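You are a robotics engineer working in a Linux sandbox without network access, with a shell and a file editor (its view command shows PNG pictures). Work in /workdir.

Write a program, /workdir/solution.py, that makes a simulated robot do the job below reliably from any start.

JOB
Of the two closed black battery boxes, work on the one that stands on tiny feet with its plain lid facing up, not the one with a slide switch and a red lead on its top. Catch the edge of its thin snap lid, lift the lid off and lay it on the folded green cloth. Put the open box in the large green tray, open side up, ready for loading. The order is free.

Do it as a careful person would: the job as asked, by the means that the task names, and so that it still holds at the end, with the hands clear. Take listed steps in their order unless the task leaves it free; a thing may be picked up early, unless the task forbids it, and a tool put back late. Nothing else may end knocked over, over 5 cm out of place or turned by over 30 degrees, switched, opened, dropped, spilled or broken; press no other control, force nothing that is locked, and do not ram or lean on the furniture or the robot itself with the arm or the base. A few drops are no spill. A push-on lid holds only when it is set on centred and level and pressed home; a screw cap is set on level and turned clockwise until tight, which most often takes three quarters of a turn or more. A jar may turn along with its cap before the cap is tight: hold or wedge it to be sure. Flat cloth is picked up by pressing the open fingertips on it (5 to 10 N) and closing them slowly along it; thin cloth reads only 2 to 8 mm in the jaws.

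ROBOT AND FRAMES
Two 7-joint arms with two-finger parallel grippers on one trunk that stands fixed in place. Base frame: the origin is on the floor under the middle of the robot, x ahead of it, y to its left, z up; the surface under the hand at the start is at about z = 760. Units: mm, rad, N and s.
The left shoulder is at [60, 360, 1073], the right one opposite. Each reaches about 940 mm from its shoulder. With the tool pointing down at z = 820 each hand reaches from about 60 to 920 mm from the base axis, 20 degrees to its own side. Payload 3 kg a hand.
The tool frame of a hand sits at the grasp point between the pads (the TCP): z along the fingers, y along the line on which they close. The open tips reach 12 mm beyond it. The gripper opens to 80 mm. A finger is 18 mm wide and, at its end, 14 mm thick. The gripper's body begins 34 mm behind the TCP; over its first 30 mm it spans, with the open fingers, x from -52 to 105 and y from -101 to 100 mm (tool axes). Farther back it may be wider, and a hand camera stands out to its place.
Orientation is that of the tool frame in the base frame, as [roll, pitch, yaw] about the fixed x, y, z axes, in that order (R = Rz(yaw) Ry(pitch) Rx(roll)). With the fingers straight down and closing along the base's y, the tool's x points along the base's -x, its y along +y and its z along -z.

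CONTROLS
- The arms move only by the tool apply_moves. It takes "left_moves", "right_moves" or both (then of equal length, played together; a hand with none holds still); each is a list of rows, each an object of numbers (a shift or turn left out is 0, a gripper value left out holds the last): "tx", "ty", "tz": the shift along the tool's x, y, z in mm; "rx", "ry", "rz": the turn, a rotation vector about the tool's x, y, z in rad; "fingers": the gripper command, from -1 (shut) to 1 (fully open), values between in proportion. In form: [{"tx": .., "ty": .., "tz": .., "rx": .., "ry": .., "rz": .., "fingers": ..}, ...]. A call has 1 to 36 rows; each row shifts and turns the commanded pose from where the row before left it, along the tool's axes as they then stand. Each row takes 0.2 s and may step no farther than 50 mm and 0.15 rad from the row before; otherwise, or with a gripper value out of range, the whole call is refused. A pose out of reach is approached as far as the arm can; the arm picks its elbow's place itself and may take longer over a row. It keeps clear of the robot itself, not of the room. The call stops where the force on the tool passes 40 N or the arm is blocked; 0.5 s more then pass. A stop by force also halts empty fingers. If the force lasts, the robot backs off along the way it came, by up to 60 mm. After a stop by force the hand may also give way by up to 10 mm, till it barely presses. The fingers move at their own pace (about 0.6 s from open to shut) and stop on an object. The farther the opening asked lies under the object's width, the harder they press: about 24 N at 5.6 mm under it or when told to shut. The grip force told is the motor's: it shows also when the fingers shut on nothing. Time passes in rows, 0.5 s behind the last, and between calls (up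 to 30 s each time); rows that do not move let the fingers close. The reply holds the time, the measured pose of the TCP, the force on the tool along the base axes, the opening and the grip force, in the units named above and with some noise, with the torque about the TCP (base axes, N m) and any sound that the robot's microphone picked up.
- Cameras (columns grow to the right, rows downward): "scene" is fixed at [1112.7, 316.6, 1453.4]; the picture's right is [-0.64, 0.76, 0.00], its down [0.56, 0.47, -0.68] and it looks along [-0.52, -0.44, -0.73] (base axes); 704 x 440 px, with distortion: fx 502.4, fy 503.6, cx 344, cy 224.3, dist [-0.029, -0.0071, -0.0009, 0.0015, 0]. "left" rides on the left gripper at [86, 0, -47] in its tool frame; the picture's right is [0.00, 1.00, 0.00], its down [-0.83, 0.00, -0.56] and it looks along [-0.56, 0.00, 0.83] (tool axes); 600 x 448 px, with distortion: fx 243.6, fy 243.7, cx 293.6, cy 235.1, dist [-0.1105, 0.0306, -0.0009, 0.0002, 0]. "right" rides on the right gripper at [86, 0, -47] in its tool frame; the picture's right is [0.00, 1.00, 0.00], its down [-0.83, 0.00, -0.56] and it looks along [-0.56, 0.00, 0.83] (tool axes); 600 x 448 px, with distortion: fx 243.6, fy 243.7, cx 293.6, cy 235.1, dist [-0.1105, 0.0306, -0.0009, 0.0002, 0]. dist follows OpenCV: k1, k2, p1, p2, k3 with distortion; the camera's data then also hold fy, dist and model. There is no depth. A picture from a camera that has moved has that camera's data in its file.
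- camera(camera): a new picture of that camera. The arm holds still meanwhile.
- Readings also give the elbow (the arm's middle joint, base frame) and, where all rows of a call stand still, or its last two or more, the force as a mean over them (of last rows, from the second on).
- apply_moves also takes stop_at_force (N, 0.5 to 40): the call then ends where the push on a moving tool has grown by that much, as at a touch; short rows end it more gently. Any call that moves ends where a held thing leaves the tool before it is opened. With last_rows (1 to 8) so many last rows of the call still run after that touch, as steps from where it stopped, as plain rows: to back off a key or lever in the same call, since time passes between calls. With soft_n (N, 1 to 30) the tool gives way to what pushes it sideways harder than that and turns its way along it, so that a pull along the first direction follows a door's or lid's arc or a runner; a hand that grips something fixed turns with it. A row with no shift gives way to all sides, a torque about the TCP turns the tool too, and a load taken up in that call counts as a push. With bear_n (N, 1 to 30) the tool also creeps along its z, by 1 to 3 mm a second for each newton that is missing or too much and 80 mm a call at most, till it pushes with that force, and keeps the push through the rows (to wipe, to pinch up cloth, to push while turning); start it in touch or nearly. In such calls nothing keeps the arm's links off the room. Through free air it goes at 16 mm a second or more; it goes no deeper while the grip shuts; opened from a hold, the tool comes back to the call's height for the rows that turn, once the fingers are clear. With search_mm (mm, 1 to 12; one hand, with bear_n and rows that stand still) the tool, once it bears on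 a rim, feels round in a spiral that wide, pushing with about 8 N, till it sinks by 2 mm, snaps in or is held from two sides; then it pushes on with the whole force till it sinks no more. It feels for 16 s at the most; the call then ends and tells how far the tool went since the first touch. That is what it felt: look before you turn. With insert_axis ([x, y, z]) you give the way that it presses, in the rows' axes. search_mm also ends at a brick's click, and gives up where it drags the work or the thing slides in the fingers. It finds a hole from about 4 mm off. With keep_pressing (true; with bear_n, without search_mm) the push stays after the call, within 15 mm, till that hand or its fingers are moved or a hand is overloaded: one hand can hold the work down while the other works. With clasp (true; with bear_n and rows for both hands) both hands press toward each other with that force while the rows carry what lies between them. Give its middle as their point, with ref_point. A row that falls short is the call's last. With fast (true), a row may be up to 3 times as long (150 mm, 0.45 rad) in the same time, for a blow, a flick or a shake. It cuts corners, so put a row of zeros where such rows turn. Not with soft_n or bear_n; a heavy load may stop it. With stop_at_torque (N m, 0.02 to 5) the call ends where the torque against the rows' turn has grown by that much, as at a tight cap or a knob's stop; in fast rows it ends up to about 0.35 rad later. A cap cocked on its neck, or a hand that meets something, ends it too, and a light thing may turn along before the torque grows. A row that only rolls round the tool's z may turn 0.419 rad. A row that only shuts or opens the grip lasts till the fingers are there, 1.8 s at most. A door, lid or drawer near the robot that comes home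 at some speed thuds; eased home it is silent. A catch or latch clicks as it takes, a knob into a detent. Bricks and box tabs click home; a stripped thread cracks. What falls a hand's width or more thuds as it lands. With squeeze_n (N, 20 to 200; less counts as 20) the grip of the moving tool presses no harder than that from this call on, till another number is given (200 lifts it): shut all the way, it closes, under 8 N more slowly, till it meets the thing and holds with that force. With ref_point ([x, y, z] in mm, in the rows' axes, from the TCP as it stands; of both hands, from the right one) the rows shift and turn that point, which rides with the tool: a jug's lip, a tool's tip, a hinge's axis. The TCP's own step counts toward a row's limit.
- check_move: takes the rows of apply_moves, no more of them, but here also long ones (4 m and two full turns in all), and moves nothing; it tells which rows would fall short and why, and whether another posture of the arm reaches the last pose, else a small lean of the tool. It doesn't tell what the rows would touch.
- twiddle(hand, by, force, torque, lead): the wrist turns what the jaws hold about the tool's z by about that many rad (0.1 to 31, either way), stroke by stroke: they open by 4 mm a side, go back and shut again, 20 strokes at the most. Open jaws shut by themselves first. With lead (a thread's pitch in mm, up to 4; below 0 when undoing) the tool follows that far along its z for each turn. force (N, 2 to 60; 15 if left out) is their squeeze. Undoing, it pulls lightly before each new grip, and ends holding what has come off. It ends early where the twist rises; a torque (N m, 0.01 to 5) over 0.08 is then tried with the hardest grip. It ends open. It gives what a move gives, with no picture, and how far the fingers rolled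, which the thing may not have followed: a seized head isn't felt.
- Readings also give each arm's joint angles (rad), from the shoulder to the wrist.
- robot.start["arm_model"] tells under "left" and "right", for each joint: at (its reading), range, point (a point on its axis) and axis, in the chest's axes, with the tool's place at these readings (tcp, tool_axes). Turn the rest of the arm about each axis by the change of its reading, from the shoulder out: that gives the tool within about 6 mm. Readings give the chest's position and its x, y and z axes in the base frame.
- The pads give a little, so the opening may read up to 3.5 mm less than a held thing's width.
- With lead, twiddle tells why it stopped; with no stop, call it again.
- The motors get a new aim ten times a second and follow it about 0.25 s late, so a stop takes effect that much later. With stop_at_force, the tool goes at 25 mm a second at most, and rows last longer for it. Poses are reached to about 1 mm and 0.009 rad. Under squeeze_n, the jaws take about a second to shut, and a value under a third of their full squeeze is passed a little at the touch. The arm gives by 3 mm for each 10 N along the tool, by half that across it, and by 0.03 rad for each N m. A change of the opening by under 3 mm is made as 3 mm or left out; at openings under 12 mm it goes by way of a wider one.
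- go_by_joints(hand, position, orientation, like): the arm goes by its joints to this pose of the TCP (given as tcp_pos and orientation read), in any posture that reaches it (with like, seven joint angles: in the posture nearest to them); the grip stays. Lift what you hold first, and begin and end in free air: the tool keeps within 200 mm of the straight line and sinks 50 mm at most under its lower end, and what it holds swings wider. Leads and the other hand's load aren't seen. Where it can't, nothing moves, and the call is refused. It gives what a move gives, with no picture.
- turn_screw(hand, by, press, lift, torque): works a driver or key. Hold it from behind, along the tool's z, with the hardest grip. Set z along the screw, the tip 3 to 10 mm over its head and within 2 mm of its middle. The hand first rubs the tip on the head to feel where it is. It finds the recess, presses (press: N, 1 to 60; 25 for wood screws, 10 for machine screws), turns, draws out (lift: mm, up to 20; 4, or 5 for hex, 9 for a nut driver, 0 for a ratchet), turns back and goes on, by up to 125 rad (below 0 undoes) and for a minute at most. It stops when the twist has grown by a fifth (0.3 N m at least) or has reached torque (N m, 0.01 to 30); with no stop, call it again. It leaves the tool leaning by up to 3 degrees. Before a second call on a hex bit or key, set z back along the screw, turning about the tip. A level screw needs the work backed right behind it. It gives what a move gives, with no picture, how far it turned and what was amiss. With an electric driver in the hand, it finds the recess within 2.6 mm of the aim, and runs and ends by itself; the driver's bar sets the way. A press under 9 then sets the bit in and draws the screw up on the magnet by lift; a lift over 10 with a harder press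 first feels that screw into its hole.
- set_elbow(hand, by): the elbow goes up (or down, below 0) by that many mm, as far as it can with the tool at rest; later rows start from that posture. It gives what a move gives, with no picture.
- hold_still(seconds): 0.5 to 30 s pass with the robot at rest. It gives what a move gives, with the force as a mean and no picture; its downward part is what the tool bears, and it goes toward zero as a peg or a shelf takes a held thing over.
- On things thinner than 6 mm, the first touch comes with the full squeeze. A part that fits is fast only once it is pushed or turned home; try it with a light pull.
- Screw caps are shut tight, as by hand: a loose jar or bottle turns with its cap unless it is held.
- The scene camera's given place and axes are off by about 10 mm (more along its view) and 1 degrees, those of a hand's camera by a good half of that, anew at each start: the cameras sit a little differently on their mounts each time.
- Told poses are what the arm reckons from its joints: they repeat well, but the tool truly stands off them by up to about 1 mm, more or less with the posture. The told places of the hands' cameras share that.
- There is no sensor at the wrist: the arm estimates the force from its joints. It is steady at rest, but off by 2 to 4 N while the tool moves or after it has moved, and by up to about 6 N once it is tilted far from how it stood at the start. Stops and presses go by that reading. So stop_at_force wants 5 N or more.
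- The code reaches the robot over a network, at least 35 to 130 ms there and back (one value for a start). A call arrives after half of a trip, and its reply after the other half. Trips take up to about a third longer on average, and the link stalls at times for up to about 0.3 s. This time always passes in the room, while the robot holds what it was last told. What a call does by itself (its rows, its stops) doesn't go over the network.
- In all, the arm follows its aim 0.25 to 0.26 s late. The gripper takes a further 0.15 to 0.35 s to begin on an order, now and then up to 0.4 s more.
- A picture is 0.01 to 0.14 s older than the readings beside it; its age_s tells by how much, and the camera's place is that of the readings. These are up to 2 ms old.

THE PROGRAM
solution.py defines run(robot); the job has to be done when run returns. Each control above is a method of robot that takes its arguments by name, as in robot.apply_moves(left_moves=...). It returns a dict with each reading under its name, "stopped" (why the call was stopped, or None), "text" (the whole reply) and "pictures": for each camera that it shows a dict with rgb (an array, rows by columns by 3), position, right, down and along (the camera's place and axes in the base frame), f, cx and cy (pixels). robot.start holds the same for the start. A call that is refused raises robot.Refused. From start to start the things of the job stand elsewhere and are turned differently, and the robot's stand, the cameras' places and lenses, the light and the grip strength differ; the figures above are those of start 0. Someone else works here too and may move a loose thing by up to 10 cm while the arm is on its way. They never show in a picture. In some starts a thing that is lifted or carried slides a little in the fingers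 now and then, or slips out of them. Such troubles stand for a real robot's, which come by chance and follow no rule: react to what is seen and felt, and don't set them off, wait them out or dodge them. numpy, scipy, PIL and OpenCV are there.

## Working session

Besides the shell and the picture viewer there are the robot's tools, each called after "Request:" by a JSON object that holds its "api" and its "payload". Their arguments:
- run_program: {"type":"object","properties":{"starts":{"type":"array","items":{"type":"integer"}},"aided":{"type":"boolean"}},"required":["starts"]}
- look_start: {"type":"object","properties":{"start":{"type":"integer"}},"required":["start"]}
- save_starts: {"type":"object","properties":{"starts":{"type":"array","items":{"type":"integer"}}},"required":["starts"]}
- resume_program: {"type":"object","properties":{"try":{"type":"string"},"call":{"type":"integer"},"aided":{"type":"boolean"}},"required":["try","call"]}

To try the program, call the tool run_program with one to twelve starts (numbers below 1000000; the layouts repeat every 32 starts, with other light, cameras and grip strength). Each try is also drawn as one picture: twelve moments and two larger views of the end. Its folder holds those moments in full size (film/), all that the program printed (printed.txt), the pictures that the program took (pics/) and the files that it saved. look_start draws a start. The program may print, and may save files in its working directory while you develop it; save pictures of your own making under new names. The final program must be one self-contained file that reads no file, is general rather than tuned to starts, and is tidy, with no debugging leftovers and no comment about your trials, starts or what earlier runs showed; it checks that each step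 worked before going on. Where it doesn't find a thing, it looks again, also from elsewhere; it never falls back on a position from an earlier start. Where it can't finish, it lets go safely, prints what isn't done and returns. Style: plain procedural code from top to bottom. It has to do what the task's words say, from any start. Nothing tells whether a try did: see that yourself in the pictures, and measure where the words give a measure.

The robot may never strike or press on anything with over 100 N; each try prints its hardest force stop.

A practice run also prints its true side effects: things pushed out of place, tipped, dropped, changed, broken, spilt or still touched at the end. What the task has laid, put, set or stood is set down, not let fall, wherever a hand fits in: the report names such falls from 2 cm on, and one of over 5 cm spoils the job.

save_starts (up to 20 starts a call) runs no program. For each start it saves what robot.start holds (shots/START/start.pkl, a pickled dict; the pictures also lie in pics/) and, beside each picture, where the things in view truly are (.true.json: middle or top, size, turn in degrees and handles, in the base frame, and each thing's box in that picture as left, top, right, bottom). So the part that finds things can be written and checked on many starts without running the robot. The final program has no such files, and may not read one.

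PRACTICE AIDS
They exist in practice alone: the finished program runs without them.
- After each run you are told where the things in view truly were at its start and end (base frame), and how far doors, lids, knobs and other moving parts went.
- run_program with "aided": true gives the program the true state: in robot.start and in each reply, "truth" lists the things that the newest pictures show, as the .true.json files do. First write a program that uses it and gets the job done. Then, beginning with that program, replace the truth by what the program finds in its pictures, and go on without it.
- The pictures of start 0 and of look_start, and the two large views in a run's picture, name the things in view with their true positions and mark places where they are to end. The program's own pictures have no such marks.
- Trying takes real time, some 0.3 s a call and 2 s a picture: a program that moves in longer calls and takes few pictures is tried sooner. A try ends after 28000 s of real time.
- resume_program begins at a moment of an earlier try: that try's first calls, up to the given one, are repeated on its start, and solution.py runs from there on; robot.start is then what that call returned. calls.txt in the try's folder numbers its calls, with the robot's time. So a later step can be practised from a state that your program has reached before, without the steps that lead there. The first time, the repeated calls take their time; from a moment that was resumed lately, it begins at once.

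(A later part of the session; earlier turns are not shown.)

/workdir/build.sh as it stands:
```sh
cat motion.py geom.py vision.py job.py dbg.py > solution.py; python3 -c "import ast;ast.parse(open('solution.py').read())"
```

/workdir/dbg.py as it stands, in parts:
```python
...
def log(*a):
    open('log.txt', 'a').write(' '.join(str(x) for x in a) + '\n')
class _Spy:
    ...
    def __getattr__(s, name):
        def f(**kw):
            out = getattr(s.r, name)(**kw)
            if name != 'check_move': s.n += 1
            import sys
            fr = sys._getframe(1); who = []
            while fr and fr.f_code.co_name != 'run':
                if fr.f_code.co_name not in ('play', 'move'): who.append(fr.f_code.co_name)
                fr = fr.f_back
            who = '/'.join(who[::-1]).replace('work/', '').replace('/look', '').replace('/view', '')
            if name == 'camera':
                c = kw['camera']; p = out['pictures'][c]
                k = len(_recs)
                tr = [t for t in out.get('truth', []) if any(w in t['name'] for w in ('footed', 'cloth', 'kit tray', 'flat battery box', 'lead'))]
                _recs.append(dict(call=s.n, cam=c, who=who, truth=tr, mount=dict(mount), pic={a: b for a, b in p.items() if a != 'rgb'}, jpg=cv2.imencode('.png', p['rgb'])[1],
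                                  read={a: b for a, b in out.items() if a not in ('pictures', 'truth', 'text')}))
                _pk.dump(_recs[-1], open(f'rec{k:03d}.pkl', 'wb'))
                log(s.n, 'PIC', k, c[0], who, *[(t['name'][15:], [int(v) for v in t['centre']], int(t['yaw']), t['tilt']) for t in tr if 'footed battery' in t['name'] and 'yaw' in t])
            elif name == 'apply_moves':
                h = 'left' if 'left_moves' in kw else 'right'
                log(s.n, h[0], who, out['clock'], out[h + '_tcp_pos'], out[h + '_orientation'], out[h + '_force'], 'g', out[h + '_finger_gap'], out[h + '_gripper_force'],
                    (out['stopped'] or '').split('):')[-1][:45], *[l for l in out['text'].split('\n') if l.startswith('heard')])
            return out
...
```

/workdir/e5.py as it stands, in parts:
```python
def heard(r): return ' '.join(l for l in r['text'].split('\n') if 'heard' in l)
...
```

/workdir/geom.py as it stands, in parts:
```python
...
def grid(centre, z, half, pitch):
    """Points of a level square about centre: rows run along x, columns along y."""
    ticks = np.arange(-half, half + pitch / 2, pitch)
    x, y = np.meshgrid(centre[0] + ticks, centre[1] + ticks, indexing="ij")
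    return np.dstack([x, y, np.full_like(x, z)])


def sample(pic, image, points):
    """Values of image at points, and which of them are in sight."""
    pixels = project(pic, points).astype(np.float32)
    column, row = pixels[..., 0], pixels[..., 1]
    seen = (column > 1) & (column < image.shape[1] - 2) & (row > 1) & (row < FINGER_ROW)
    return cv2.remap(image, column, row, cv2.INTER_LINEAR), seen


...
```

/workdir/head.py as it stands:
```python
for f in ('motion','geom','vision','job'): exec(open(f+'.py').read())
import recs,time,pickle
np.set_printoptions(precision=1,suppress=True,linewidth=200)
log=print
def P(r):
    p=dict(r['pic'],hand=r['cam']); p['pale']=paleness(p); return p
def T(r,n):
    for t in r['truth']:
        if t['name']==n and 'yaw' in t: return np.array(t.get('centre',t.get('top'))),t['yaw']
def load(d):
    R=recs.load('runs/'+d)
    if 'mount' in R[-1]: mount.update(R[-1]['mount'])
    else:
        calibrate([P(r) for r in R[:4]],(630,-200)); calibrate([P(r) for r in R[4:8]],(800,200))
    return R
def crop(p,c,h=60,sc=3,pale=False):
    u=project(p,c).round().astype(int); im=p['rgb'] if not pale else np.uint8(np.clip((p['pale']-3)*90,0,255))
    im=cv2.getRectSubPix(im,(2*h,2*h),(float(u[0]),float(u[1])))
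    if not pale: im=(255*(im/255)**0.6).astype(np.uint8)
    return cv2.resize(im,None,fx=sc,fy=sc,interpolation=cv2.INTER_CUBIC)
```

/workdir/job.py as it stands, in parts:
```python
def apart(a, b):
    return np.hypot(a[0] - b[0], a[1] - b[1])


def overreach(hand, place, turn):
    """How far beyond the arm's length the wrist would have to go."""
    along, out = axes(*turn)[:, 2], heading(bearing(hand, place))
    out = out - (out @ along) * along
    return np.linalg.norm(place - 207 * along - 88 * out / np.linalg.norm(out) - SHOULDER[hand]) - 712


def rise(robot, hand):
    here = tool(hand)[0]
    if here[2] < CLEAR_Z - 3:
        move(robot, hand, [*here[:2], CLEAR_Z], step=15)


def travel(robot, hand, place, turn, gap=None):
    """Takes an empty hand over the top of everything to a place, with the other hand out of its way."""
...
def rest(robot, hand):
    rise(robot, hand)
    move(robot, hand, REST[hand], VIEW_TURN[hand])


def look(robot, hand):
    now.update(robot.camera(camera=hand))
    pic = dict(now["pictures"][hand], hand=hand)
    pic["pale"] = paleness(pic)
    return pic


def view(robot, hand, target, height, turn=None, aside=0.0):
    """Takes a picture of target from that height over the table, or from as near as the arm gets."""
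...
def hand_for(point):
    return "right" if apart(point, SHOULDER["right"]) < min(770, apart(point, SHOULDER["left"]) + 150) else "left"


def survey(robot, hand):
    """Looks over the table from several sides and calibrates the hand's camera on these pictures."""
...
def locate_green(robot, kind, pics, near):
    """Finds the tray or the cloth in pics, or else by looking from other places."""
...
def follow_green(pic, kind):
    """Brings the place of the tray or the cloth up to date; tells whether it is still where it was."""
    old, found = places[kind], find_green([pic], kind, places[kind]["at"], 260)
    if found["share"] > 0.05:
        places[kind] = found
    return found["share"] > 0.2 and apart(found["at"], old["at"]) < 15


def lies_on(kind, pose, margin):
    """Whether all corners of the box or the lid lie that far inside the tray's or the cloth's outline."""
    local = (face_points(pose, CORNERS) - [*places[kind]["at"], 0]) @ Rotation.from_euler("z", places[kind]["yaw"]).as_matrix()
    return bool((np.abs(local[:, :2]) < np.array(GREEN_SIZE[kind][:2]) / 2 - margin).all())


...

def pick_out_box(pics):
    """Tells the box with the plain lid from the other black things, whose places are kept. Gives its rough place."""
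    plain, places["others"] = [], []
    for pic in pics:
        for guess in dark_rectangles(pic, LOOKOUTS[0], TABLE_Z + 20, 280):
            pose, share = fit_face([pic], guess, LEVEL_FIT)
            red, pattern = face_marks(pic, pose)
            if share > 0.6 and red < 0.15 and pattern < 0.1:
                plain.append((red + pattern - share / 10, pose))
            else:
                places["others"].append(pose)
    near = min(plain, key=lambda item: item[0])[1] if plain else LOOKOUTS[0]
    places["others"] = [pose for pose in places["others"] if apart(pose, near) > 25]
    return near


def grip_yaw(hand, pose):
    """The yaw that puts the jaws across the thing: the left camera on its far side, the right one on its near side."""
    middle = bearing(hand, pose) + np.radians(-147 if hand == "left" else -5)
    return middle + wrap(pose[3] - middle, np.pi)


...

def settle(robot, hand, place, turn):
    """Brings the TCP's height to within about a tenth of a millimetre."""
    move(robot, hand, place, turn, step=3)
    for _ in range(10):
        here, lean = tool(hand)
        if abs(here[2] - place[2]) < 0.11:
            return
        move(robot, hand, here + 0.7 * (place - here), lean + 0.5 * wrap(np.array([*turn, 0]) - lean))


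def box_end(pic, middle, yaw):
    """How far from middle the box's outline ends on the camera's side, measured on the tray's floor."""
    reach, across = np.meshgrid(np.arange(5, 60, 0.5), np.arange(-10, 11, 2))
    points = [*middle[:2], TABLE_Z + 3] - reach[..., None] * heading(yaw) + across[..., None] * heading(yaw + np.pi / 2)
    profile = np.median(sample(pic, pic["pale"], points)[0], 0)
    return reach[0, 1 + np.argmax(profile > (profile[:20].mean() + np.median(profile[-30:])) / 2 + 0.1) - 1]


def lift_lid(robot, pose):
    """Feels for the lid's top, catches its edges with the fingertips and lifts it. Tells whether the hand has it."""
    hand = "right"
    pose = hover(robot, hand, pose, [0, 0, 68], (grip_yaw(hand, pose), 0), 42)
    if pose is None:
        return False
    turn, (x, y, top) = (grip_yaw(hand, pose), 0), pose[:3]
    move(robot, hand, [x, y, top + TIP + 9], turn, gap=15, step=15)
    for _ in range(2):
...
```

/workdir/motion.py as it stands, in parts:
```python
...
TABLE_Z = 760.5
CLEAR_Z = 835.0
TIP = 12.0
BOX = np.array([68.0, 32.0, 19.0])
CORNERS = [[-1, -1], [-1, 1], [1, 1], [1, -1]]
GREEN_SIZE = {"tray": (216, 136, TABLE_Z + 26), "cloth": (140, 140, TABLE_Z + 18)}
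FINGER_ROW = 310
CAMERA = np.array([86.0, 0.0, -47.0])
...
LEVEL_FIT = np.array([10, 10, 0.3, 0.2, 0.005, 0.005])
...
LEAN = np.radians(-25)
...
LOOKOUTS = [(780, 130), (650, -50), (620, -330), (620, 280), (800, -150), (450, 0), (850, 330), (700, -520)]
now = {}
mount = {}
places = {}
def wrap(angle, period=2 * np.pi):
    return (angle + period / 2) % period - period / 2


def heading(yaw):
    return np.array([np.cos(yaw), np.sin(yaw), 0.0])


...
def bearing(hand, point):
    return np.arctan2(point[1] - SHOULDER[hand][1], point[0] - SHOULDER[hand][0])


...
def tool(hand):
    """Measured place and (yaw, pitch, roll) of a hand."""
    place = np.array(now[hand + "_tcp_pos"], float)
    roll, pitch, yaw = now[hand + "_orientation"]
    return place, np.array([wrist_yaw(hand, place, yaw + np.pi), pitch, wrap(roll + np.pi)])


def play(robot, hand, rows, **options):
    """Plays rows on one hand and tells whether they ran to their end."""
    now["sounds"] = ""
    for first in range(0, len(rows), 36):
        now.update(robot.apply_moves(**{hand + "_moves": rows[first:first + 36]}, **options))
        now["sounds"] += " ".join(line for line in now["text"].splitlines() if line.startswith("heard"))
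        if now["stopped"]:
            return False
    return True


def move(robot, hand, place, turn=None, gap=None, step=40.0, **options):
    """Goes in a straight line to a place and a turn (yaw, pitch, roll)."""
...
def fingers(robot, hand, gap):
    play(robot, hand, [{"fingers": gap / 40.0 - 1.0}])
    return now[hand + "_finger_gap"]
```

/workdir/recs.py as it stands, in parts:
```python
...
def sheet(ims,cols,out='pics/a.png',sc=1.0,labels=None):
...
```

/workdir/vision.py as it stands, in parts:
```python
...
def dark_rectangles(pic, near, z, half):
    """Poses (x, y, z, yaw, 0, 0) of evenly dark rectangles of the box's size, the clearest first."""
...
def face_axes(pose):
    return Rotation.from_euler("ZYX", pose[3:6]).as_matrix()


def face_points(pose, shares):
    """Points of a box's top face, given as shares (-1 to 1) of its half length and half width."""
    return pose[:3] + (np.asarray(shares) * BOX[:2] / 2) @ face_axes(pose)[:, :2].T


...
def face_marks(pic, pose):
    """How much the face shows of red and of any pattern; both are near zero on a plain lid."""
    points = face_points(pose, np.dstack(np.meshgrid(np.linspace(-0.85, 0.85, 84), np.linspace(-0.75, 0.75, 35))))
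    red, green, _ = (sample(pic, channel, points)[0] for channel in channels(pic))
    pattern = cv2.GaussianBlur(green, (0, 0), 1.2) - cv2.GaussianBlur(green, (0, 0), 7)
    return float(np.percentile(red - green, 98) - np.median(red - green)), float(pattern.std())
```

```bash
cd /workdir && cp job.py bak/job_v1.py && python3 - <<'E'
import re
m=open('motion.py').read()
m=m.replace('''    """Plays rows on one hand and tells whether they ran to their end."""
    now["sounds"] = ""
''','''    """Plays rows on one hand and tells whether they ran to their end. Listens for the lid's catch meanwhile."""
''').replace('''        now["sounds"] += " ".join(line for line in now["text"].splitlines() if line.startswith("heard"))
''','''        heard = "".join(line for line in now["text"].splitlines() if line.startswith("heard"))
        if "pop" in heard or "snap" in heard:
            now["unsnapped"] = heard.rfind("pop") > heard.rfind("snap")
''').replace('''CLEAR_Z = 835.0
''','''RIM_Z = TABLE_Z + 28
CLEAR_Z = TABLE_Z + 75
LOW_Z = TABLE_Z + 61
HOP_Z = TABLE_Z + 155
''').replace('''FINGER_ROW = 310''','''SEAM_DEPTHS = (2.1, 1.9, 2.3, 2.0, 1.7, 2.5)
FINGER_ROW = 310''')
open('motion.py','w').write(m)
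j=open('job.py').read()
head=j[:j.index('def lies_on')]
pick=j[j.index('def pick_out_box'):j.index('def grip_yaw')]
settle=j[j.index('def settle'):j.index('def lift_lid')]
new=head+'''def inside(points, at, yaw, size, margin):
    """Which of the points lie within a rectangle that is grown by margin."""
    local = (np.asarray(points)[..., :2] - at[:2]) @ Rotation.from_euler("z", yaw).as_matrix()[:2, :2]
    return (np.abs(local) < np.array(size[:2]) / 2 + margin).all(-1)


def within(kind, points, margin):
    return inside(points, places[kind]["at"], places[kind]["yaw"], GREEN_SIZE[kind], margin)


def lies_on(kind, pose):
    """Whether the box or the lid lies level and wholly in the tray or on the cloth."""
    return within(kind, face_points(pose, CORNERS), -2).all() and np.hypot(*pose[4:]) < np.radians(10) and pose[2] < RIM_Z


def ground(points, box):
    """How high the table, the tray, the cloth and the box stand at points."""
    z = np.where(within("tray", points, -7), TABLE_Z + 2, np.where(within("tray", points, 3), RIM_Z, TABLE_Z))
    z = np.maximum(z, within("cloth", points, 10) * (TABLE_Z + 20))
    return z if box is None else np.maximum(z, inside(points, box, box[3], BOX, 1.5) * box[2])


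def inspect(robot, near):
    """Looks closely at a place from two sides. Lists what may be the box or its lid as (hollow, pose), nearest first."""
    pics = [view(robot, hand_for(near), near, 175, aside=aside) for aside in (-55, 55)]
    guesses = [guess for pic in pics for z in (20, 3) for guess in dark_rectangles(pic, near, TABLE_Z + z, 180)]
    things = []
    for pose, share in sorted((fit_face(pics, guess, FREE_FIT) for guess in guesses), key=lambda fit: -fit[1]):
        known = [other for _, other in things] + places["others"]
        if share > 0.6 and -4 < pose[2] - TABLE_Z < 45 and all(apart(pose, other) > 15 for other in known):
            red, pattern = np.min([face_marks(pic, pose) for pic in pics], 0)
            log("  thing", np.round(pose[:3], 1), np.round(np.degrees(pose[3:]), 1), round(share, 2), round(red, 2), round(pattern, 2))
            if red < 0.22 or within("tray", pose, 0):
                things.append((pattern > 0.13, pose))
    return sorted(things, key=lambda thing: apart(thing[1], near))


def sightings(robot, near):
    """Yields what is seen at near, and then at other places where something black shows."""
    yield inspect(robot, near)
    for lookout in [near, *LOOKOUTS]:
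        for spot in dark_rectangles(view(robot, hand_for(lookout), lookout, 260), lookout, TABLE_Z + 12, 280)[:4]:
            if all(apart(spot, other) > 15 for other in places["others"]):
                yield inspect(robot, spot)


def seek_box(robot):
    """Finds the box. Gives whether it is open, and the pose of its top."""
    for things in sightings(robot, places["box"]):
        for hollow, pose in sorted(things, key=lambda thing: not thing[0]):
            if face_points(pose, CORNERS)[:, 2].min() > TABLE_Z + 10 + 18 * within("cloth", pose, 0):
                places["box"] = pose
                return hollow, pose
    raise RuntimeError("the battery box was not found standing on its feet")


def seek_lid(robot, box):
    """Finds the lid once it is off the box, and gives the pose of its top."""
    for things in sightings(robot, places.get("lid", box)):
        for hollow, pose in things:
            if apart(pose, box) > 15 and (not hollow or apart(pose, places.get("lid", box)) < 100):
                places["lid"] = pose
                return pose
    raise RuntimeError("the lid was not found")


'''+pick+'''def grip_yaw(hand, point, yaw):
    """That yaw or its opposite: the left camera goes on the far side of the fingers, the right one on the near side."""
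    middle = bearing(hand, point) + np.radians(-147 if hand == "left" else -10)
    return middle + wrap(yaw - middle, np.pi)


def grips(pose, depth, box=None):
    """Ways to grip a thing by two edges, the best first: score, middle of the grip, yaw and width."""
    found = []
    for ends in ([[[s, -1], [s, 1]] for s in np.linspace(-0.7, 0.7, 11)] + [[[-1, s], [1, s]] for s in (-0.5, 0, 0.5)]):
        first, second = face_points(pose, ends)
        span = second - first
        yaw = np.arctan2(span[1], span[0]) + np.pi / 2
        tips = [edge + way * out * heading(yaw - np.pi / 2) + side * heading(yaw)
                for edge, way in ((first, -1), (second, 1)) for out in (1, 7, 14, 21) for side in (-9, 0, 9)]
        bite = min(min(first[2], second[2]) - ground(tips, box).max(), depth)
        score = bite - abs(span[2]) / 3 - np.abs(np.sum(ends, 0)).sum() - apart(first, second) / 70
        found.append((score, (first + second) / 2, yaw, apart(first, second)))
    return sorted(found, key=lambda grip: -grip[0])


def hover(robot, hand, pose, offset, turn, gap):
    """Brings the open hand over the box and looks again. Gives its pose, or None if it seems to have been moved."""
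    travel(robot, hand, pose[:3] + offset, turn, gap)
    fresh, share = fit_face([look(robot, hand)], pose, LEVEL_FIT)
    log("  hover", np.round(fresh[:3], 1), np.round(np.degrees(fresh[3:]), 1), round(share, 2))
    if share > 0.55 and apart(fresh, pose) < 6:
        return fresh
    confirmed = "doubted" in places and apart(pose, places["doubted"]) < 4
    places["doubted"] = pose
    return pose if confirmed else None


def holding(hand):
    return now[hand + "_finger_gap"] > 10


def lower(robot, hand, z):
    """Lowers the hand gently until it touches, which is expected with the TCP at z. Gives the height reached."""
    (x, y, _), turn = tool(hand)
    move(robot, hand, [x, y, z + 10], turn, step=5, stop_at_force=8)
    for _ in range(2):
        if tool(hand)[0][2] > z + 3:
            move(robot, hand, [x, y, z - 6], turn, step=1.5, stop_at_force=5)
    return tool(hand)[0][2]


def let_go(robot, hand):
    """Opens the jaws a little if they hold something, and takes the hand up."""
    if holding(hand):
        fingers(robot, hand, min(now[hand + "_finger_gap"] + 10, 80))
    rise(robot, hand)


def carry(robot, hand, kind, offset, turn):
    """Carries the held thing over the tray or the cloth, following it if it was moved. Tells whether it arrived."""
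    for _ in range(5):
        goal = wanted = [*places[kind]["at"], 0] + offset
        while overreach(hand, goal, turn) > 0:
            goal = goal - 5 * heading(bearing(hand, goal))
        if apart(goal, wanted) > 30 or not (move(robot, hand, goal, turn, step=25) and holding(hand)):
            return False
        if follow_green(look(robot, hand), kind):
            return holding(hand)
    return False


def bring_aside(robot, hand):
    """Takes the held thing to the table beside the tray, where both hands reach."""
    spot = [*places["tray"]["at"], tool(hand)[0][2]] - 185 * heading(bearing("left", places["tray"]["at"]) - 0.4)
    return move(robot, hand, spot, step=20)


def stand_in_tray(robot, hand, pitch):
    """Lifts the box till its lead hangs free, lays the plug in one end of the tray and draws the box to the other."""
    toward = bearing("left", places["tray"]["at"])
    along = toward + wrap(places["tray"]["yaw"] - toward, np.pi)
    lead = np.clip(along, toward - np.radians(20), toward + np.radians(30))
    turn, shift = ((lead + np.pi, pitch), -10 * heading(lead)) if hand == "left" else ((lead, pitch), np.zeros(3))
    start = 65 * heading(along) - 38 * heading(lead - np.radians(20)) + shift
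    if not (move(robot, hand, [*tool(hand)[0][:2], HOP_Z], step=25) and carry(robot, hand, "tray", start + [0, 0, HOP_Z], turn)):
        return False
    along += wrap(places["tray"]["yaw"] - along, np.pi)
    goal = [*places["tray"]["at"], TABLE_Z + 45] - 35 * heading(along) + shift
    return move(robot, hand, tool(hand)[0] - [0, 0, 40], turn, step=20) and move(robot, hand, goal, turn, step=15)


def move_box(robot, pose):
    """Grips the box by its long sides and stands it in the tray."""
    hand = hand_for(pose)
    yaw = grip_yaw(hand, pose, pose[3])
    lean, shift = (LEAN, 10) if hand == "left" else (0.0, 0)
    slope = np.arcsin(face_axes(pose)[:, 2] @ heading(yaw))
    grip_pitch, carry_pitch = lean + max(slope, 0), lean + max(-slope, 0)
    offset = shift * heading(yaw) - BOX[2] / 2 * face_axes(pose)[:, 2] + [0, 0, BOX[2] / 2 + 1]
    pose = hover(robot, hand, pose, offset + [0, 0, 40 if hand == "left" else 65], (yaw, grip_pitch), 42 + 20 * abs(pose[5]))
    if pose is None:
        return
    turn, grip = (grip_yaw(hand, pose, pose[3]), grip_pitch), pose[:3] + offset
    move(robot, hand, grip + [0, 0, 30], turn, step=15)
    if not move(robot, hand, grip, turn, step=6, stop_at_force=8) and tool(hand)[0][2] > grip[2] + 6:
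        rise(robot, hand)
        return
    fingers(robot, hand, 0)
    above, side = np.array([*grip[:2], LOW_Z]), heading(turn[0] + np.pi / 2)
    going = holding(hand) and move(robot, hand, above, (turn[0], carry_pitch), step=10)
    if going and apart(grip, places["tray"]["at"]) > 220:
        going = move(robot, hand, above + 110 * side * np.sign(side[:2] @ (places["tray"]["at"] - grip[:2])), step=20)
    if not (going and stand_in_tray(robot, hand, carry_pitch)) and holding(hand):
        bring_aside(robot, hand)
    places["box"] = tool(hand)[0]
    if holding(hand):
        lower(robot, hand, TABLE_Z + 21)
    let_go(robot, hand)


'''+settle+'''def feel_top(robot, hand, pose, turn):
    """Touches the lid's top with the fingertips close together. Gives the TCP's height there, or None if it is amiss."""
    x, y, top = pose[:3]
    move(robot, hand, [x, y, top + TIP + 9], turn, gap=15, step=15)
    for _ in range(2):
        if tool(hand)[0][2] > top + TIP + 3:
            move(robot, hand, [x, y, top + TIP - 6], turn, step=0.6, stop_at_force=5)
    if not now["stopped"] or abs(tool(hand)[0][2] - TIP - top) > 5:
        return None
    for push in (4,) if now["unsnapped"] else (12, 4):
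        play(robot, hand, [{}] * 8, bear_n=push)
    return tool(hand)[0][2]


def lift_lid(robot, pose):
    """Catches the lid's edges at the seam with the fingertips and lifts it off. Tells whether the hand has it."""
    hand = "right"
    pose = hover(robot, hand, pose, [0, 0, 68], (grip_yaw(hand, pose, pose[3]), 0), 42)
    if pose is None:
        return False
    turn, (x, y) = (grip_yaw(hand, pose, pose[3]), 0), pose[:2]
    touch, loose = feel_top(robot, hand, pose, turn), now["unsnapped"]
    if touch is None:
        rise(robot, hand)
        return False
    move(robot, hand, [x, y, touch + 6], turn)
    for depth in (1.3,) if loose else SEAM_DEPTHS:
        fingers(robot, hand, 42)
        settle(robot, hand, np.array([x, y, touch - depth]), turn)
        z = tool(hand)[0][2]
        fingers(robot, hand, 0)
        log("  pinch", round(touch, 1), depth, round(touch - z, 2), round(touch - tool(hand)[0][2], 2), now["right_finger_gap"], now["unsnapped"])
        end = box_end(look(robot, hand), pose, turn[0])
        for lift in (7, 26):
            if not (holding(hand) and move(robot, hand, [x, y, touch - depth + lift], turn, step=3) and holding(hand)):
                let_go(robot, hand)
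                return False
            moved = box_end(look(robot, hand), pose, turn[0]) - end
            log("  lift", lift, end, moved, now["right_finger_gap"])
            if abs(moved) > 2 and not (loose and now["unsnapped"]):
                break
        else:
            return True
        if not (holding(hand) and move(robot, hand, [x, y, touch - depth + 0.5], turn, step=2, stop_at_force=8)):
            break
    let_go(robot, hand)
    return False


def pick_lid(robot, pose, box):
    """Takes up the loose lid by two edges where the fingers have room. Tells whether the hand has it."""
    hand = hand_for(pose)
    score, middle, yaw, width = grips(pose, 6, box)[0]
    turn = (grip_yaw(hand, middle, yaw), 0)
    if overreach(hand, middle + [0, 0, TIP], turn) > 0:
        turn = (turn[0], LEAN)
    log("  plan", round(score, 1), np.round(middle, 1), round(np.degrees(turn[0])), round(width))
    travel(robot, hand, [*middle[:2], CLEAR_Z], turn, min(width + 10, 80))
    z = lower(robot, hand, middle[2] + TIP - 2)
    if now["stopped"] and z > TABLE_Z + TIP + 10 and apart(middle, box) < 60:
        settle(robot, hand, np.array([*middle[:2], z + 0.6]), turn)
    if z > middle[2] + TIP + 2:
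        rise(robot, hand)
        return False
    fingers(robot, hand, 0)
    log("  picked", round(z - TIP - middle[2], 1), now[hand + "_finger_gap"])
    lowest = min(face_points(pose, CORNERS)[:, 2].min(), z - TIP)
    if holding(hand) and move(robot, hand, [*middle[:2], z + RIM_Z + 14 - lowest], turn, step=5) and holding(hand):
        return True
    let_go(robot, hand)
    return False


def lay_lid(robot, hand):
    """Lays the held lid in the middle of the cloth; the left hand lays it where the right one can take it."""
    (_, _, z), turn = tool(hand)
    on_cloth = hand == "right" and carry(robot, hand, "cloth", np.array([0, 0, z]), turn)
    if hand == "left":
        bring_aside(robot, hand)
    places["lid"] = tool(hand)[0]
    if holding(hand):
        lower(robot, hand, TABLE_Z + TIP + 20 * on_cloth)
    let_go(robot, hand)


def prepare(robot):
    """Calibrates both hand cameras and finds the tray, the cloth and the box."""
    pics = survey(robot, "right")
    locate_green(robot, "tray", pics, (620, -150))
    locate_green(robot, "cloth", pics, (620, -330))
    rest(robot, "right")
    places["box"] = pick_out_box(survey(robot, "left")[-2:])
    log("  mount", *[np.round(mount[h] * [1, 1, 1, 57, 57, 57], 1) for h in mount], places["tray"]["at"], places["cloth"]["at"], places["box"], len(places["others"]))


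def work(robot):
    """Looks at how things stand and does the next step, until the box is open in the tray and the lid on the cloth."""
    for _ in range(14):
        is_open, box = seek_box(robot)
        if apart(box, places["tray"]["at"]) < 200:
            locate_green(robot, "tray", [view(robot, "right", places["tray"]["at"], 260)], places["tray"]["at"])
        if not lies_on("tray", box):
            move_box(robot, box)
        elif not is_open:
            if lift_lid(robot, box):
                lay_lid(robot, "right")
        else:
            lid = seek_lid(robot, box)
            locate_green(robot, "cloth", [view(robot, "right", places["cloth"]["at"], 260)], places["cloth"]["at"])
            if lies_on("cloth", lid):
                return
            if pick_lid(robot, lid, box):
                lay_lid(robot, hand_for(lid))
    raise RuntimeError("too many tries")


def run(robot):
    now.update(robot.start, unsnapped=False)
    try:
        prepare(robot)
        work(robot)
        print("Done: the open box stands in the tray and its lid lies on the cloth.")
    except (RuntimeError, robot.Refused) as trouble:
        print("Not done:", trouble)
    for hand in ("left", "right"):
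        rest(robot, hand)
'''
open('job.py','w').write(new)
d=open('dbg.py').read()
d=d.replace("truth=tr, mount=dict(mount),","truth=tr, mount=dict(mount), places=dict(places),")
open('dbg.py','w').write(d)
E
./build.sh
cat > sum.sh <<'E'
#!/bin/bash
# one line per start of a run: sequence of actions + sounds
for d in runs/$1_start*; do echo "${d:5}: $(python3 - $d <<'P'
import sys,re
out=[];last=None
for l in open(sys.argv[1]+'/log.txt'):
    m=re.match(r'(\d+) [lr] (\S+)',l)
    if m:
        a=[w for w in m[2].split('/') if w in('move_box','lift_lid','lay_lid','pick_lid','nudge','bring_aside','seek_box','seek_lid')]
        a=a[-1] if a else last
        if a!=last and not (a or '').startswith('seek'): out.append(f'{a}@{m[1]}')
        last=a
        if 'left the' in l or 'leaves' in l or 'slip' in l: out.append('LOST@'+m[1]+'z'+l.split(']')[0].split()[-1])
        if 'heard' in l: out.append('('+l.split('heard:')[1].strip()+')')
    elif l.startswith('  pinch'): out.append('p'+l.split()[2])
    elif l.startswith('PRINT'): out.append(l[6:60].strip().split(': the open')[0])
    elif l.startswith('RES'): out.append('\n  '+l.strip())
print(' '.join(out))
P
)"; done
E
chmod +x sum.sh; grep -h 'left the\|leave' runs/014_start1[136]/log.txt | cut -c1-200 | head -3
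```

```text
120 r lift_lid 166.9 [668.0, -130.3, 812.5] [-3.138, 0.005, 2.62] [-0.1, -2.6, -1.1] g 0.0  the held thing left the tool; the commanded 
67 r lay_lid/carry 107.6 [647.8, -255.0, 817.4] [-3.14, 0.002, 2.606] [1.1, 0.6, -0.6] g 0.0  the held thing left the tool; the commanded 
35 l move_box 74.2 [801.4, 122.7, 818.6] [3.141, -0.436, -0.064] [-0.9, 1.3, -1.9] g 0.0  the held thing left the tool; the commanded 
```

Request:
{"api": "run_program", "payload": {"starts": [13,17,20,25], "aided": true}}

```text
start 13: the program ran to its end; ended at 293 s after 200 calls; force stops 0; side effects: none; picture: runs/024_start13/film.png
truly, at the start (base frame, mm): footed battery box middle [864.0, 173.0, 770.0], turned -94.0 degrees; folded cleaning cloth middle [663.0, -333.0, 770.0], turned 63.0 degrees; kit tray top [633.0, -90.0, 763.0], turned -90.0 degrees; red jumper wire middle [715.0, 362.0, 762.0]; black jumper wire middle [720.0, 403.0, 762.0]; red jumper wire middle [729.0, 364.0, 762.0]; kit tray middle [633.0, -90.0, 775.0], turned -90.0 degrees; alkaline battery middle [748.0, 303.0, 768.0], turned 3.0 degrees; orange jumper wire middle [736.0, 404.0, 762.0]; alkaline battery middle [748.0, 289.0, 768.0], turned 3.0 degrees; purple nine volt battery middle [747.0, 266.0, 769.0], turned -89.0 degrees; green jumper wire middle [742.0, 408.0, 762.0]; white jumper wire middle [748.0, 404.0, 762.0]; blue jumper wire middle [755.0, 408.0, 762.0]; yellow jumper wire middle [761.0, 399.0, 762.0]; microphone board middle [797.0, 301.0, 766.0], turned -90.0 degrees
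truly, at the end (base frame, mm): footed battery box middle [630.0, -67.0, 771.0], turned -145.0 degrees; folded cleaning cloth middle [663.0, -333.0, 770.0], turned 63.0 degrees; kit tray top [633.0, -116.0, 762.0], turned -99.0 degrees; propeller middle [558.0, -516.0, 804.0], turned to 0.0 degrees (shut 0.0, open 360.0); motor module middle [550.0, -510.0, 780.0], turned -90.0 degrees; lamp module middle [650.0, -510.0, 775.0], turned -90.0 degrees; red jumper wire middle [715.0, 362.0, 762.0]; red jumper wire middle [729.0, 364.0, 762.0]; alkaline battery middle [748.0, 303.0, 768.0], turned 3.0 degrees; alkaline battery middle [748.0, 289.0, 768.0], turned 3.0 degrees; purple nine volt battery middle [747.0, 266.0, 769.0], turned -89.0 degrees; footed battery box lid middle [654.0, -327.0, 781.0], turned 34.0 degrees; voltmeter module middle [750.0, -510.0, 771.0], turned -90.0 degrees; red battery lead middle [765.0, 202.0, 771.0]; black battery lead middle [767.0, 204.0, 770.0]; microphone board middle [797.0, 301.0, 766.0], turned -90.0 degrees
truly, parts that move: red button cap slides from 0 (shut) to 0 (open) mm: -0 at the start, -0 to -0 on the way, -0 at the end; green button cap slides from 0 (shut) to 0 (open) mm: -0 at the start, -0 to -0 on the way, -0 at the end; blue button cap slides from 0 (shut) to 0 (open) mm: -0 at the start, -0 to -0 on the way, -0 at the end; propeller turns from 0 (shut) to 360 (open) degrees: 0 at the start, 0 to 0 on the way, 0 at the end; yellow button cap slides from 0 (shut) to 0 (open) mm: -0 at the start, -0 to -0 on the way, -0 at the end; flat battery box switch slides from -3 (shut) to 0 (open) mm: -0 at the start, -0 to -0 on the way, -0 at the end; white button cap slides from 0 (shut) to 0 (open) mm: -0 at the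 start, -0 to -0 on the way, -0 at the end
Done: the open box stands in the tray and its lid lies on the cloth.

start 17: the program ran to its end; ended at 125 s after 82 calls; force stops 0; side effects: none; picture: runs/024_start17/film.png
truly, at the start (base frame, mm): footed battery box middle [814.0, 123.0, 770.0], turned -94.0 degrees; folded cleaning cloth middle [645.0, -388.0, 770.0], turned 121.0 degrees; kit tray top [654.0, -141.0, 762.0], turned 24.0 degrees; kit tray middle [654.0, -141.0, 774.0], turned 24.0 degrees; purple nine volt battery middle [697.0, 216.0, 769.0], turned -89.0 degrees; alkaline battery middle [698.0, 239.0, 768.0], turned 3.0 degrees; alkaline battery middle [698.0, 253.0, 768.0], turned 3.0 degrees; red button cap middle [823.0, -273.0, 773.0], slid to -0.0 (shut 0.0, open 0.0); red jumper wire middle [665.0, 312.0, 762.0]; red battery lead middle [715.0, 152.0, 771.0]; green button cap middle [831.0, -293.0, 773.0], slid to -0.0 (shut 0.0, open 0.0); black battery lead middle [717.0, 154.0, 770.0]; red jumper wire middle [679.0, 314.0, 762.0]; propeller middle [508.0, -566.0, 804.0], turned to 0.0 degrees (shut 0.0, open 360.0); barrel plug middle [700.0, 103.0, 766.0], turned 123.0 degrees; black jumper wire middle [670.0, 353.0, 762.0]
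truly, at the end (base frame, mm): footed battery box middle [623.0, -156.0, 771.0], turned -99.0 degrees; folded cleaning cloth middle [645.0, -388.0, 770.0], turned 121.0 degrees; kit tray top [654.0, -141.0, 762.0], turned 24.0 degrees; propeller middle [508.0, -566.0, 804.0], turned to 0.0 degrees (shut 0.0, open 360.0); motor module middle [500.0, -560.0, 780.0], turned -90.0 degrees; lamp module middle [600.0, -560.0, 775.0], turned -90.0 degrees; red jumper wire middle [665.0, 312.0, 762.0]; red jumper pin middle [652.0, 277.0, 763.0], turned 162.0 degrees; red jumper wire middle [679.0, 314.0, 762.0]; red jumper pin middle [666.0, 251.0, 763.0], turned -80.0 degrees; footed battery box lid middle [641.0, -386.0, 781.0], turned -99.0 degrees; alkaline battery middle [698.0, 253.0, 768.0], turned 3.0 degrees; alkaline battery middle [698.0, 239.0, 768.0], turned 3.0 degrees; purple nine volt battery middle [697.0, 216.0, 769.0], turned -89.0 degrees; voltmeter module middle [700.0, -560.0, 771.0], turned -90.0 degrees; microphone board middle [747.0, 250.0, 766.0], turned -90.0 degrees
truly, parts that move: red button cap slides from 0 (shut) to 0 (open) mm: -0 at the start, -0 to -0 on the way, -0 at the end; green button cap slides from 0 (shut) to 0 (open) mm: -0 at the start, -0 to -0 on the way, -0 at the end; propeller turns from 0 (shut) to 360 (open) degrees: 0 at the start, 0 to 0 on the way, 0 at the end; blue button cap slides from 0 (shut) to 0 (open) mm: -0 at the start, -0 to -0 on the way, -0 at the end; white button cap slides from 0 (shut) to 0 (open) mm: -0 at the start, -0 to -0 on the way, -0 at the end; yellow button cap slides from 0 (shut) to 0 (open) mm: -0 at the start, -0 to -0 on the way, -0 at the end; flat battery box switch slides from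 -3 (shut) to 0 (open) mm: -0 at the start, -0 to -0 on the way, -0 at the end
Done: the open box stands in the tray and its lid lies on the cloth.

start 20: the program ran to its end; ended at 132 s after 80 calls; force stops 0; side effects: none; picture: runs/024_start20/film.png
truly, at the start (base frame, mm): footed battery box middle [864.0, 73.0, 770.0], turned -94.0 degrees; folded cleaning cloth middle [638.0, -422.0, 770.0], turned -83.0 degrees; kit tray top [699.0, -209.0, 762.0], turned -171.0 degrees; red jumper pin middle [702.0, 227.0, 763.0], turned 162.0 degrees; purple nine volt battery middle [747.0, 166.0, 769.0], turned -89.0 degrees; alkaline battery middle [748.0, 189.0, 768.0], turned 3.0 degrees; alkaline battery middle [748.0, 203.0, 768.0], turned 3.0 degrees; red battery lead middle [765.0, 102.0, 771.0]; red jumper wire middle [715.0, 262.0, 762.0]; kit tray middle [699.0, -209.0, 774.0], turned -171.0 degrees; black battery lead middle [767.0, 104.0, 770.0]; red jumper wire middle [729.0, 264.0, 762.0]; barrel plug middle [750.0, 53.0, 766.0], turned 123.0 degrees; flat battery box lid middle [789.0, 127.0, 762.0], turned 86.0 degrees; flat battery box middle [789.0, 127.0, 771.0], turned 86.0 degrees; black jumper wire middle [720.0, 303.0, 762.0]
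truly, at the end (base frame, mm): footed battery box middle [667.0, -211.0, 771.0], turned -102.0 degrees; folded cleaning cloth middle [638.0, -422.0, 770.0], turned -83.0 degrees; kit tray top [700.0, -207.0, 762.0], turned -171.0 degrees; propeller middle [558.0, -616.0, 804.0], turned to 0.0 degrees (shut 0.0, open 360.0); motor module middle [550.0, -610.0, 780.0], turned -90.0 degrees; footed battery box lid middle [637.0, -422.0, 781.0], turned -103.0 degrees; lamp module middle [650.0, -610.0, 775.0], turned -90.0 degrees; alkaline battery middle [748.0, 203.0, 768.0], turned 3.0 degrees; alkaline battery middle [748.0, 189.0, 768.0], turned 3.0 degrees; red probe lead middle [749.0, 479.0, 766.0]; purple nine volt battery middle [747.0, 166.0, 769.0], turned -89.0 degrees; voltmeter module middle [750.0, -610.0, 771.0], turned -90.0 degrees; microphone board middle [797.0, 201.0, 766.0], turned -90.0 degrees; black probe lead middle [749.0, 540.0, 766.0]; line sensor middle [832.0, 268.0, 765.0], turned -83.0 degrees; red probe middle [832.0, 448.0, 765.0], turned -90.0 degrees
truly, parts that move: red button cap slides from 0 (shut) to 0 (open) mm: -0 at the start, -0 to -0 on the way, -0 at the end; propeller turns from 0 (shut) to 360 (open) degrees: 0 at the start, 0 to 0 on the way, 0 at the end; yellow button cap slides from 0 (shut) to 0 (open) mm: -0 at the start, -0 to -0 on the way, -0 at the end; flat battery box switch slides from -3 (shut) to 0 (open) mm: -0 at the start, -0 to -0 on the way, -0 at the end; green button cap slides from 0 (shut) to 0 (open) mm: -0 at the start, -0 to -0 on the way, -0 at the end; blue button cap slides from 0 (shut) to 0 (open) mm: -0 at the start, -0 to -0 on the way, -0 at the end; white button cap slides from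 0 (shut) to 0 (open) mm: -0 at the start, -0 to -0 on the way, -0 at the end
Done: the open box stands in the tray and its lid lies on the cloth.

start 25: the program ran to its end; ended at 211 s after 141 calls; force stops 0; side effects: none; picture: runs/024_start25/film.png
truly, at the start (base frame, mm): footed battery box middle [814.0, 123.0, 770.0], turned -94.0 degrees; folded cleaning cloth middle [653.0, -385.0, 770.0], turned -62.0 degrees; kit tray top [617.0, -128.0, 763.0], turned -109.0 degrees; kit tray middle [617.0, -128.0, 775.0], turned -109.0 degrees; purple nine volt battery middle [697.0, 216.0, 769.0], turned -89.0 degrees; alkaline battery middle [698.0, 239.0, 768.0], turned 3.0 degrees; alkaline battery middle [698.0, 253.0, 768.0], turned 3.0 degrees; red jumper wire middle [665.0, 312.0, 762.0]; red jumper wire middle [679.0, 314.0, 762.0]; red battery lead middle [715.0, 152.0, 771.0]; black battery lead middle [717.0, 154.0, 770.0]; black jumper wire middle [670.0, 353.0, 762.0]; flat battery box middle [739.0, 177.0, 771.0], turned 86.0 degrees; microphone board middle [747.0, 251.0, 766.0], turned -90.0 degrees; flat battery box lid middle [739.0, 177.0, 762.0], turned 86.0 degrees; orange jumper wire middle [686.0, 354.0, 762.0]
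truly, at the end (base frame, mm): footed battery box middle [631.0, -96.0, 772.0], turned -152.0 degrees; folded cleaning cloth middle [653.0, -385.0, 770.0], turned -62.0 degrees; kit tray top [617.0, -128.0, 763.0], turned -109.0 degrees; propeller middle [508.0, -566.0, 804.0], turned to 0.0 degrees (shut 0.0, open 360.0); motor module middle [500.0, -560.0, 780.0], turned -90.0 degrees; lamp module middle [600.0, -560.0, 775.0], turned -90.0 degrees; alkaline battery middle [698.0, 253.0, 768.0], turned 3.0 degrees; footed battery box lid middle [654.0, -382.0, 781.0], turned -151.0 degrees; alkaline battery middle [698.0, 239.0, 768.0], turned 3.0 degrees; purple nine volt battery middle [697.0, 216.0, 769.0], turned -89.0 degrees; voltmeter module middle [700.0, -560.0, 771.0], turned -90.0 degrees; microphone board middle [747.0, 251.0, 766.0], turned -90.0 degrees; line sensor middle [782.0, 318.0, 765.0], turned -83.0 degrees; red battery lead middle [715.0, 152.0, 771.0]; black battery lead middle [717.0, 154.0, 770.0]; digit display middle [777.0, 251.0, 767.0], turned -93.0 degrees
truly, parts that move: red button cap slides from 0 (shut) to 0 (open) mm: -0 at the start, -0 to -0 on the way, -0 at the end; green button cap slides from 0 (shut) to 0 (open) mm: -0 at the start, -0 to -0 on the way, -0 at the end; blue button cap slides from 0 (shut) to 0 (open) mm: -0 at the start, -0 to -0 on the way, -0 at the end; white button cap slides from 0 (shut) to 0 (open) mm: -0 at the start, -0 to -0 on the way, -0 at the end; propeller turns from 0 (shut) to 360 (open) degrees: 0 at the start, 0 to 0 on the way, 0 at the end; yellow button cap slides from 0 (shut) to 0 (open) mm: -0 at the start, -0 to -0 on the way, -0 at the end; flat battery box switch slides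 from -3 (shut) to 0 (open) mm: -0 at the start, -0 to -0 on the way, -0 at the end
Done: the open box stands in the tray and its lid lies on the cloth.
```

```bash
cd /workdir && ./sum.sh 024; cat > top.py <<'E'
import sys
exec(open('head.py').read())
ims=[];L=[]
for a in sys.argv[2:]:
    d,_,sel=a.partition(':')
    R=load(d)
    I=[r for r in R if r['cam']=='right' and 'inspect' in r['who']][::2]
    for k in (map(int,sel.split(',')) if sel else [0]):
        if k>=len(I): continue
        r=I[k]; p=P(r); c=r['places']['tray']['at']
        im=sample(p,p['rgb'],grid(c,770,125,1.0))[0][::-1,::-1]
        ims.append((255*(im/255)**0.7).astype(np.uint8)); L.append(f"{d[9:]} c{r['call']}")
recs.sheet(ims,int(sys.argv[1]),labels=L)
E
python3 top.py 5 024_start13:0,1,2,3,4 024_start17 024_start20 024_start25:0,1,2
```

```text
024_start13: move_box@22 (pop) (snap) lift_lid@46 p2.1 (pop) p1.9 p2.3 p2.0 p1.7 p2.5 LOST@119z797.3 lift_lid@128 p1.3 lay_lid@143 LOST@143z817.7 pick_lid@157 LOST@161z815.2 LOST@169z874.6 pick_lid@176 lay_lid@181 Done
024_start17: move_box@22 lift_lid@45 (pop) p2.1 lay_lid@63 Done
024_start20: move_box@23 lift_lid@46 (pop) p2.1 lay_lid@61 Done
024_start25: move_box@22 lift_lid@45 (pop) p2.1 p1.9 p2.3 p2.0 p1.7 p2.5 lift_lid@106 p1.3 lay_lid@122 Done
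```

View /workdir/pics/a.png

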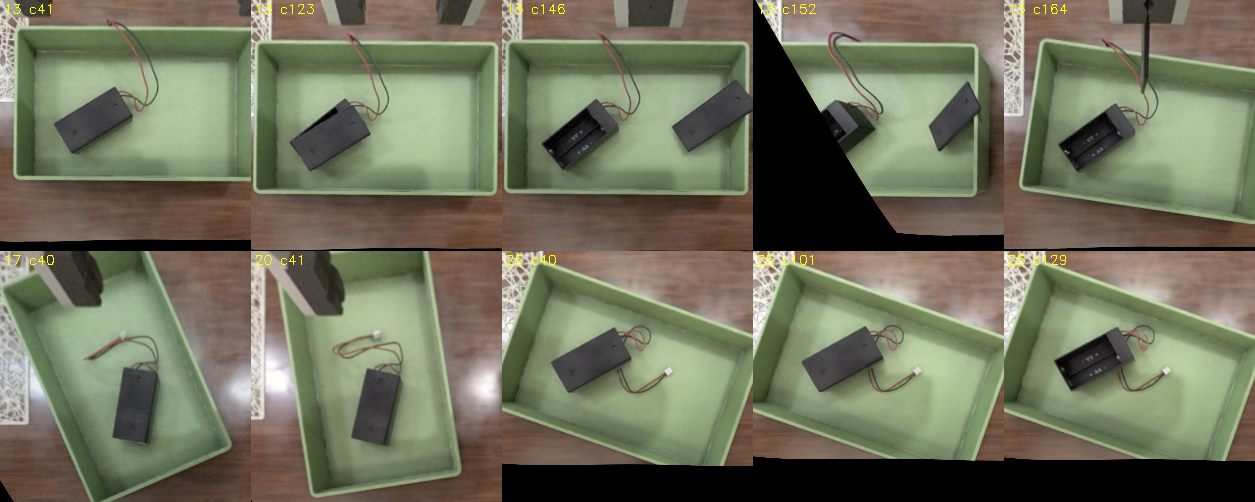

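```bash
cd /workdir && grep -E '^  (pinch|lift|plan|picked|thing)|^1[5-7][0-9] r (pick|lay)' runs/024_start13/log.txt | sed -E 's/\[-?3\.1[^]]*\]//; s/, /,/g; s/the force on the tool changed.*/TOUCH/; s/ +/ /g' | cut -c1-125 | sed -n '3,70p'; echo; grep -E '^  (pinch|lift|thing)|PIC.*inspect' runs/024_start25/log.txt | cut -c1-120 | sed -n '4,24p'; python3 - <<'E'
exec(open('head.py').read())
ims=[]
for s in (13,17,20,25):
    R=load(f'024_start{s}')
    ims+=[r['pic']['rgb'][40:400,100:500] for r in R if r['cam']=='left' and 'carry' in r['who']][:1]
recs.sheet(ims,4,sc=0.8)
E
```

```text
 pinch 793.6 2.1 2.0 2.0 31.7 False
 lift 7 36.5 -3.0 31.7
 pinch 793.6 1.9 2.0 1.7 31.7 True
 lift 7 37.0 -0.5 31.7
 lift 26 37.0 -5.0 31.7
 pinch 793.6 2.3 2.3 2.0 31.7 True
 lift 7 36.5 -5.0 31.7
 pinch 793.6 2.0 1.9 1.8 31.7 True
 lift 7 36.5 0.0 31.7
 lift 26 36.5 -2.5 31.7
 pinch 793.6 1.7 1.7 1.7 31.7 True
 lift 7 36.0 0.0 31.7
 lift 26 36.0 -4.0 31.7
 pinch 793.6 2.5 2.4 2.1 31.7 True
 thing [629.8 -55.7 780. ] [122.1 0.6 -3.9] 0.7 0.03 0.04
 pinch 793.3 1.3 1.3 1.5 31.7 True
 lift 7 32.0 0.0 31.7
 lift 26 32.0 -3.5 31.7
 thing [ 649.8 -177.8 777.9] [123.7 19.6 9.8] 1.0 0.02 0.04
 thing [633.2 -53.6 778.8] [129.4 -0.7 -5.1] 0.88 0.09 0.25
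 thing [ 649.4 -177.5 778.2] [123.3 19.9 10. ] 1.0 0.03 0.04
 plan 3.2 [ 644.5 -170. 775. ] -60 32
157 r pick_lid/travel 227.8 [644.7,-169.6,835.0] [0.4,-0.6,0.7] g 41.9 0.1 
158 r pick_lid/lower 230.5 [644.8,-169.7,796.2] [1.4,-0.7,1.4] g 41.9 0.1 
159 r pick_lid/lower 233.9 [645.1,-169.7,778.9] [1.0,-0.5,-0.4] g 41.9 0.0 
160 r pick_lid/fingers 235.1 [645.1,-169.7,778.9] [0.9,-0.7,-0.3] g 31.4 43.3 
 picked -8.1 31.4
161 r pick_lid 237.0 [644.7,-170.2,815.2] [0.0,-0.1,-0.3] g 1.0 43.0 the held thing left the tool; the commanded 
162 r pick_lid/let_go/rise 238.4 [644.1,-170.5,835.1] [0.3,-1.8,-0.2] g 1.0 42.7 
 thing [630.5 -67.2 778.9] [125.5 0.3 -2.2] 0.92 0.12 0.29
 thing [ 736.8 -207.8 761.7] [124.4 -0.1 -1.6] 0.95 0.02 0.02
 thing [630.7 -66.9 779.8] [124.6 2.1 2.4] 0.86 0.13 0.29
 plan 0.2 [ 736.8 -207.8 761.7] 34 68
176 r pick_lid/travel 256.1 [737.1,-207.6,835.5] [2.0,-0.1,-1.0] g 78.1 0.1 
177 r pick_lid/lower 259.3 [737.5,-207.2,781.7] [1.2,-1.7,0.9] g 78.1 0.0 
178 r pick_lid/lower 261.7 [736.8,-207.3,772.8] [0.6,-0.7,0.7] g 78.1 0.1 TOUCH
179 r pick_lid/fingers 263.4 [736.8,-207.3,772.8] [1.0,-1.0,0.5] g 66.2 43.2 
 picked -0.9 66.2
 thing [629.6 -66.8 778.8] [125.5 -0.8 -5.5] 0.86 0.1 0.26
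 thing [ 652.9 -327.4 783. ] [124.5 -1.2 -0.6] 0.98 0.04 0.04

40 PIC 12 r seek_box/sightings/inspect ('box', [630, -95, 772], -151, 4) ('box lid', [629, -95, 782], -151, 4)
42 PIC 13 r seek_box/sightings/inspect ('box', [630, -95, 772], -151, 4) ('box lid', [629, -95, 782], -151, 4)
  thing [629.6 -95.6 780.5] [118.6   0.6  -6. ] 0.99 0.02 0.04
  pinch 794.0 2.1 2.0 1.7 31.9 True
  lift 7 32.5 -3.0 31.9
  pinch 794.0 1.9 1.8 1.7 31.7 True
  lift 7 32.5 -4.0 31.7
  pinch 794.0 2.3 2.3 2.0 31.9 True
  lift 7 32.5 -6.0 31.7
  pinch 794.0 2.0 2.1 2.0 31.7 True
  lift 7 31.5 -5.5 31.7
  pinch 794.0 1.7 1.7 1.9 31.7 True
  lift 7 31.0 -5.5 31.7
  pinch 794.0 2.5 2.6 2.6 32.1 True
  lift 7 30.5 -5.5 32.1
101 PIC 28 r seek_box/sightings/inspect ('box', [631, -96, 772], -151, 4) ('box lid', [630, -96, 783], -151, 4)
103 PIC 29 r seek_box/sightings/inspect ('box', [631, -96, 772], -151, 4) ('box lid', [630, -96, 783], -151, 4)
  thing [630.7 -97.1 781.6] [119.1  -0.1  -6.6] 1.0 0.02 0.04
  pinch 795.3 1.3 1.4 0.7 31.9 True
  lift 7 32.0 -0.5 31.9
  lift 26 32.0 -3.5 31.9
```

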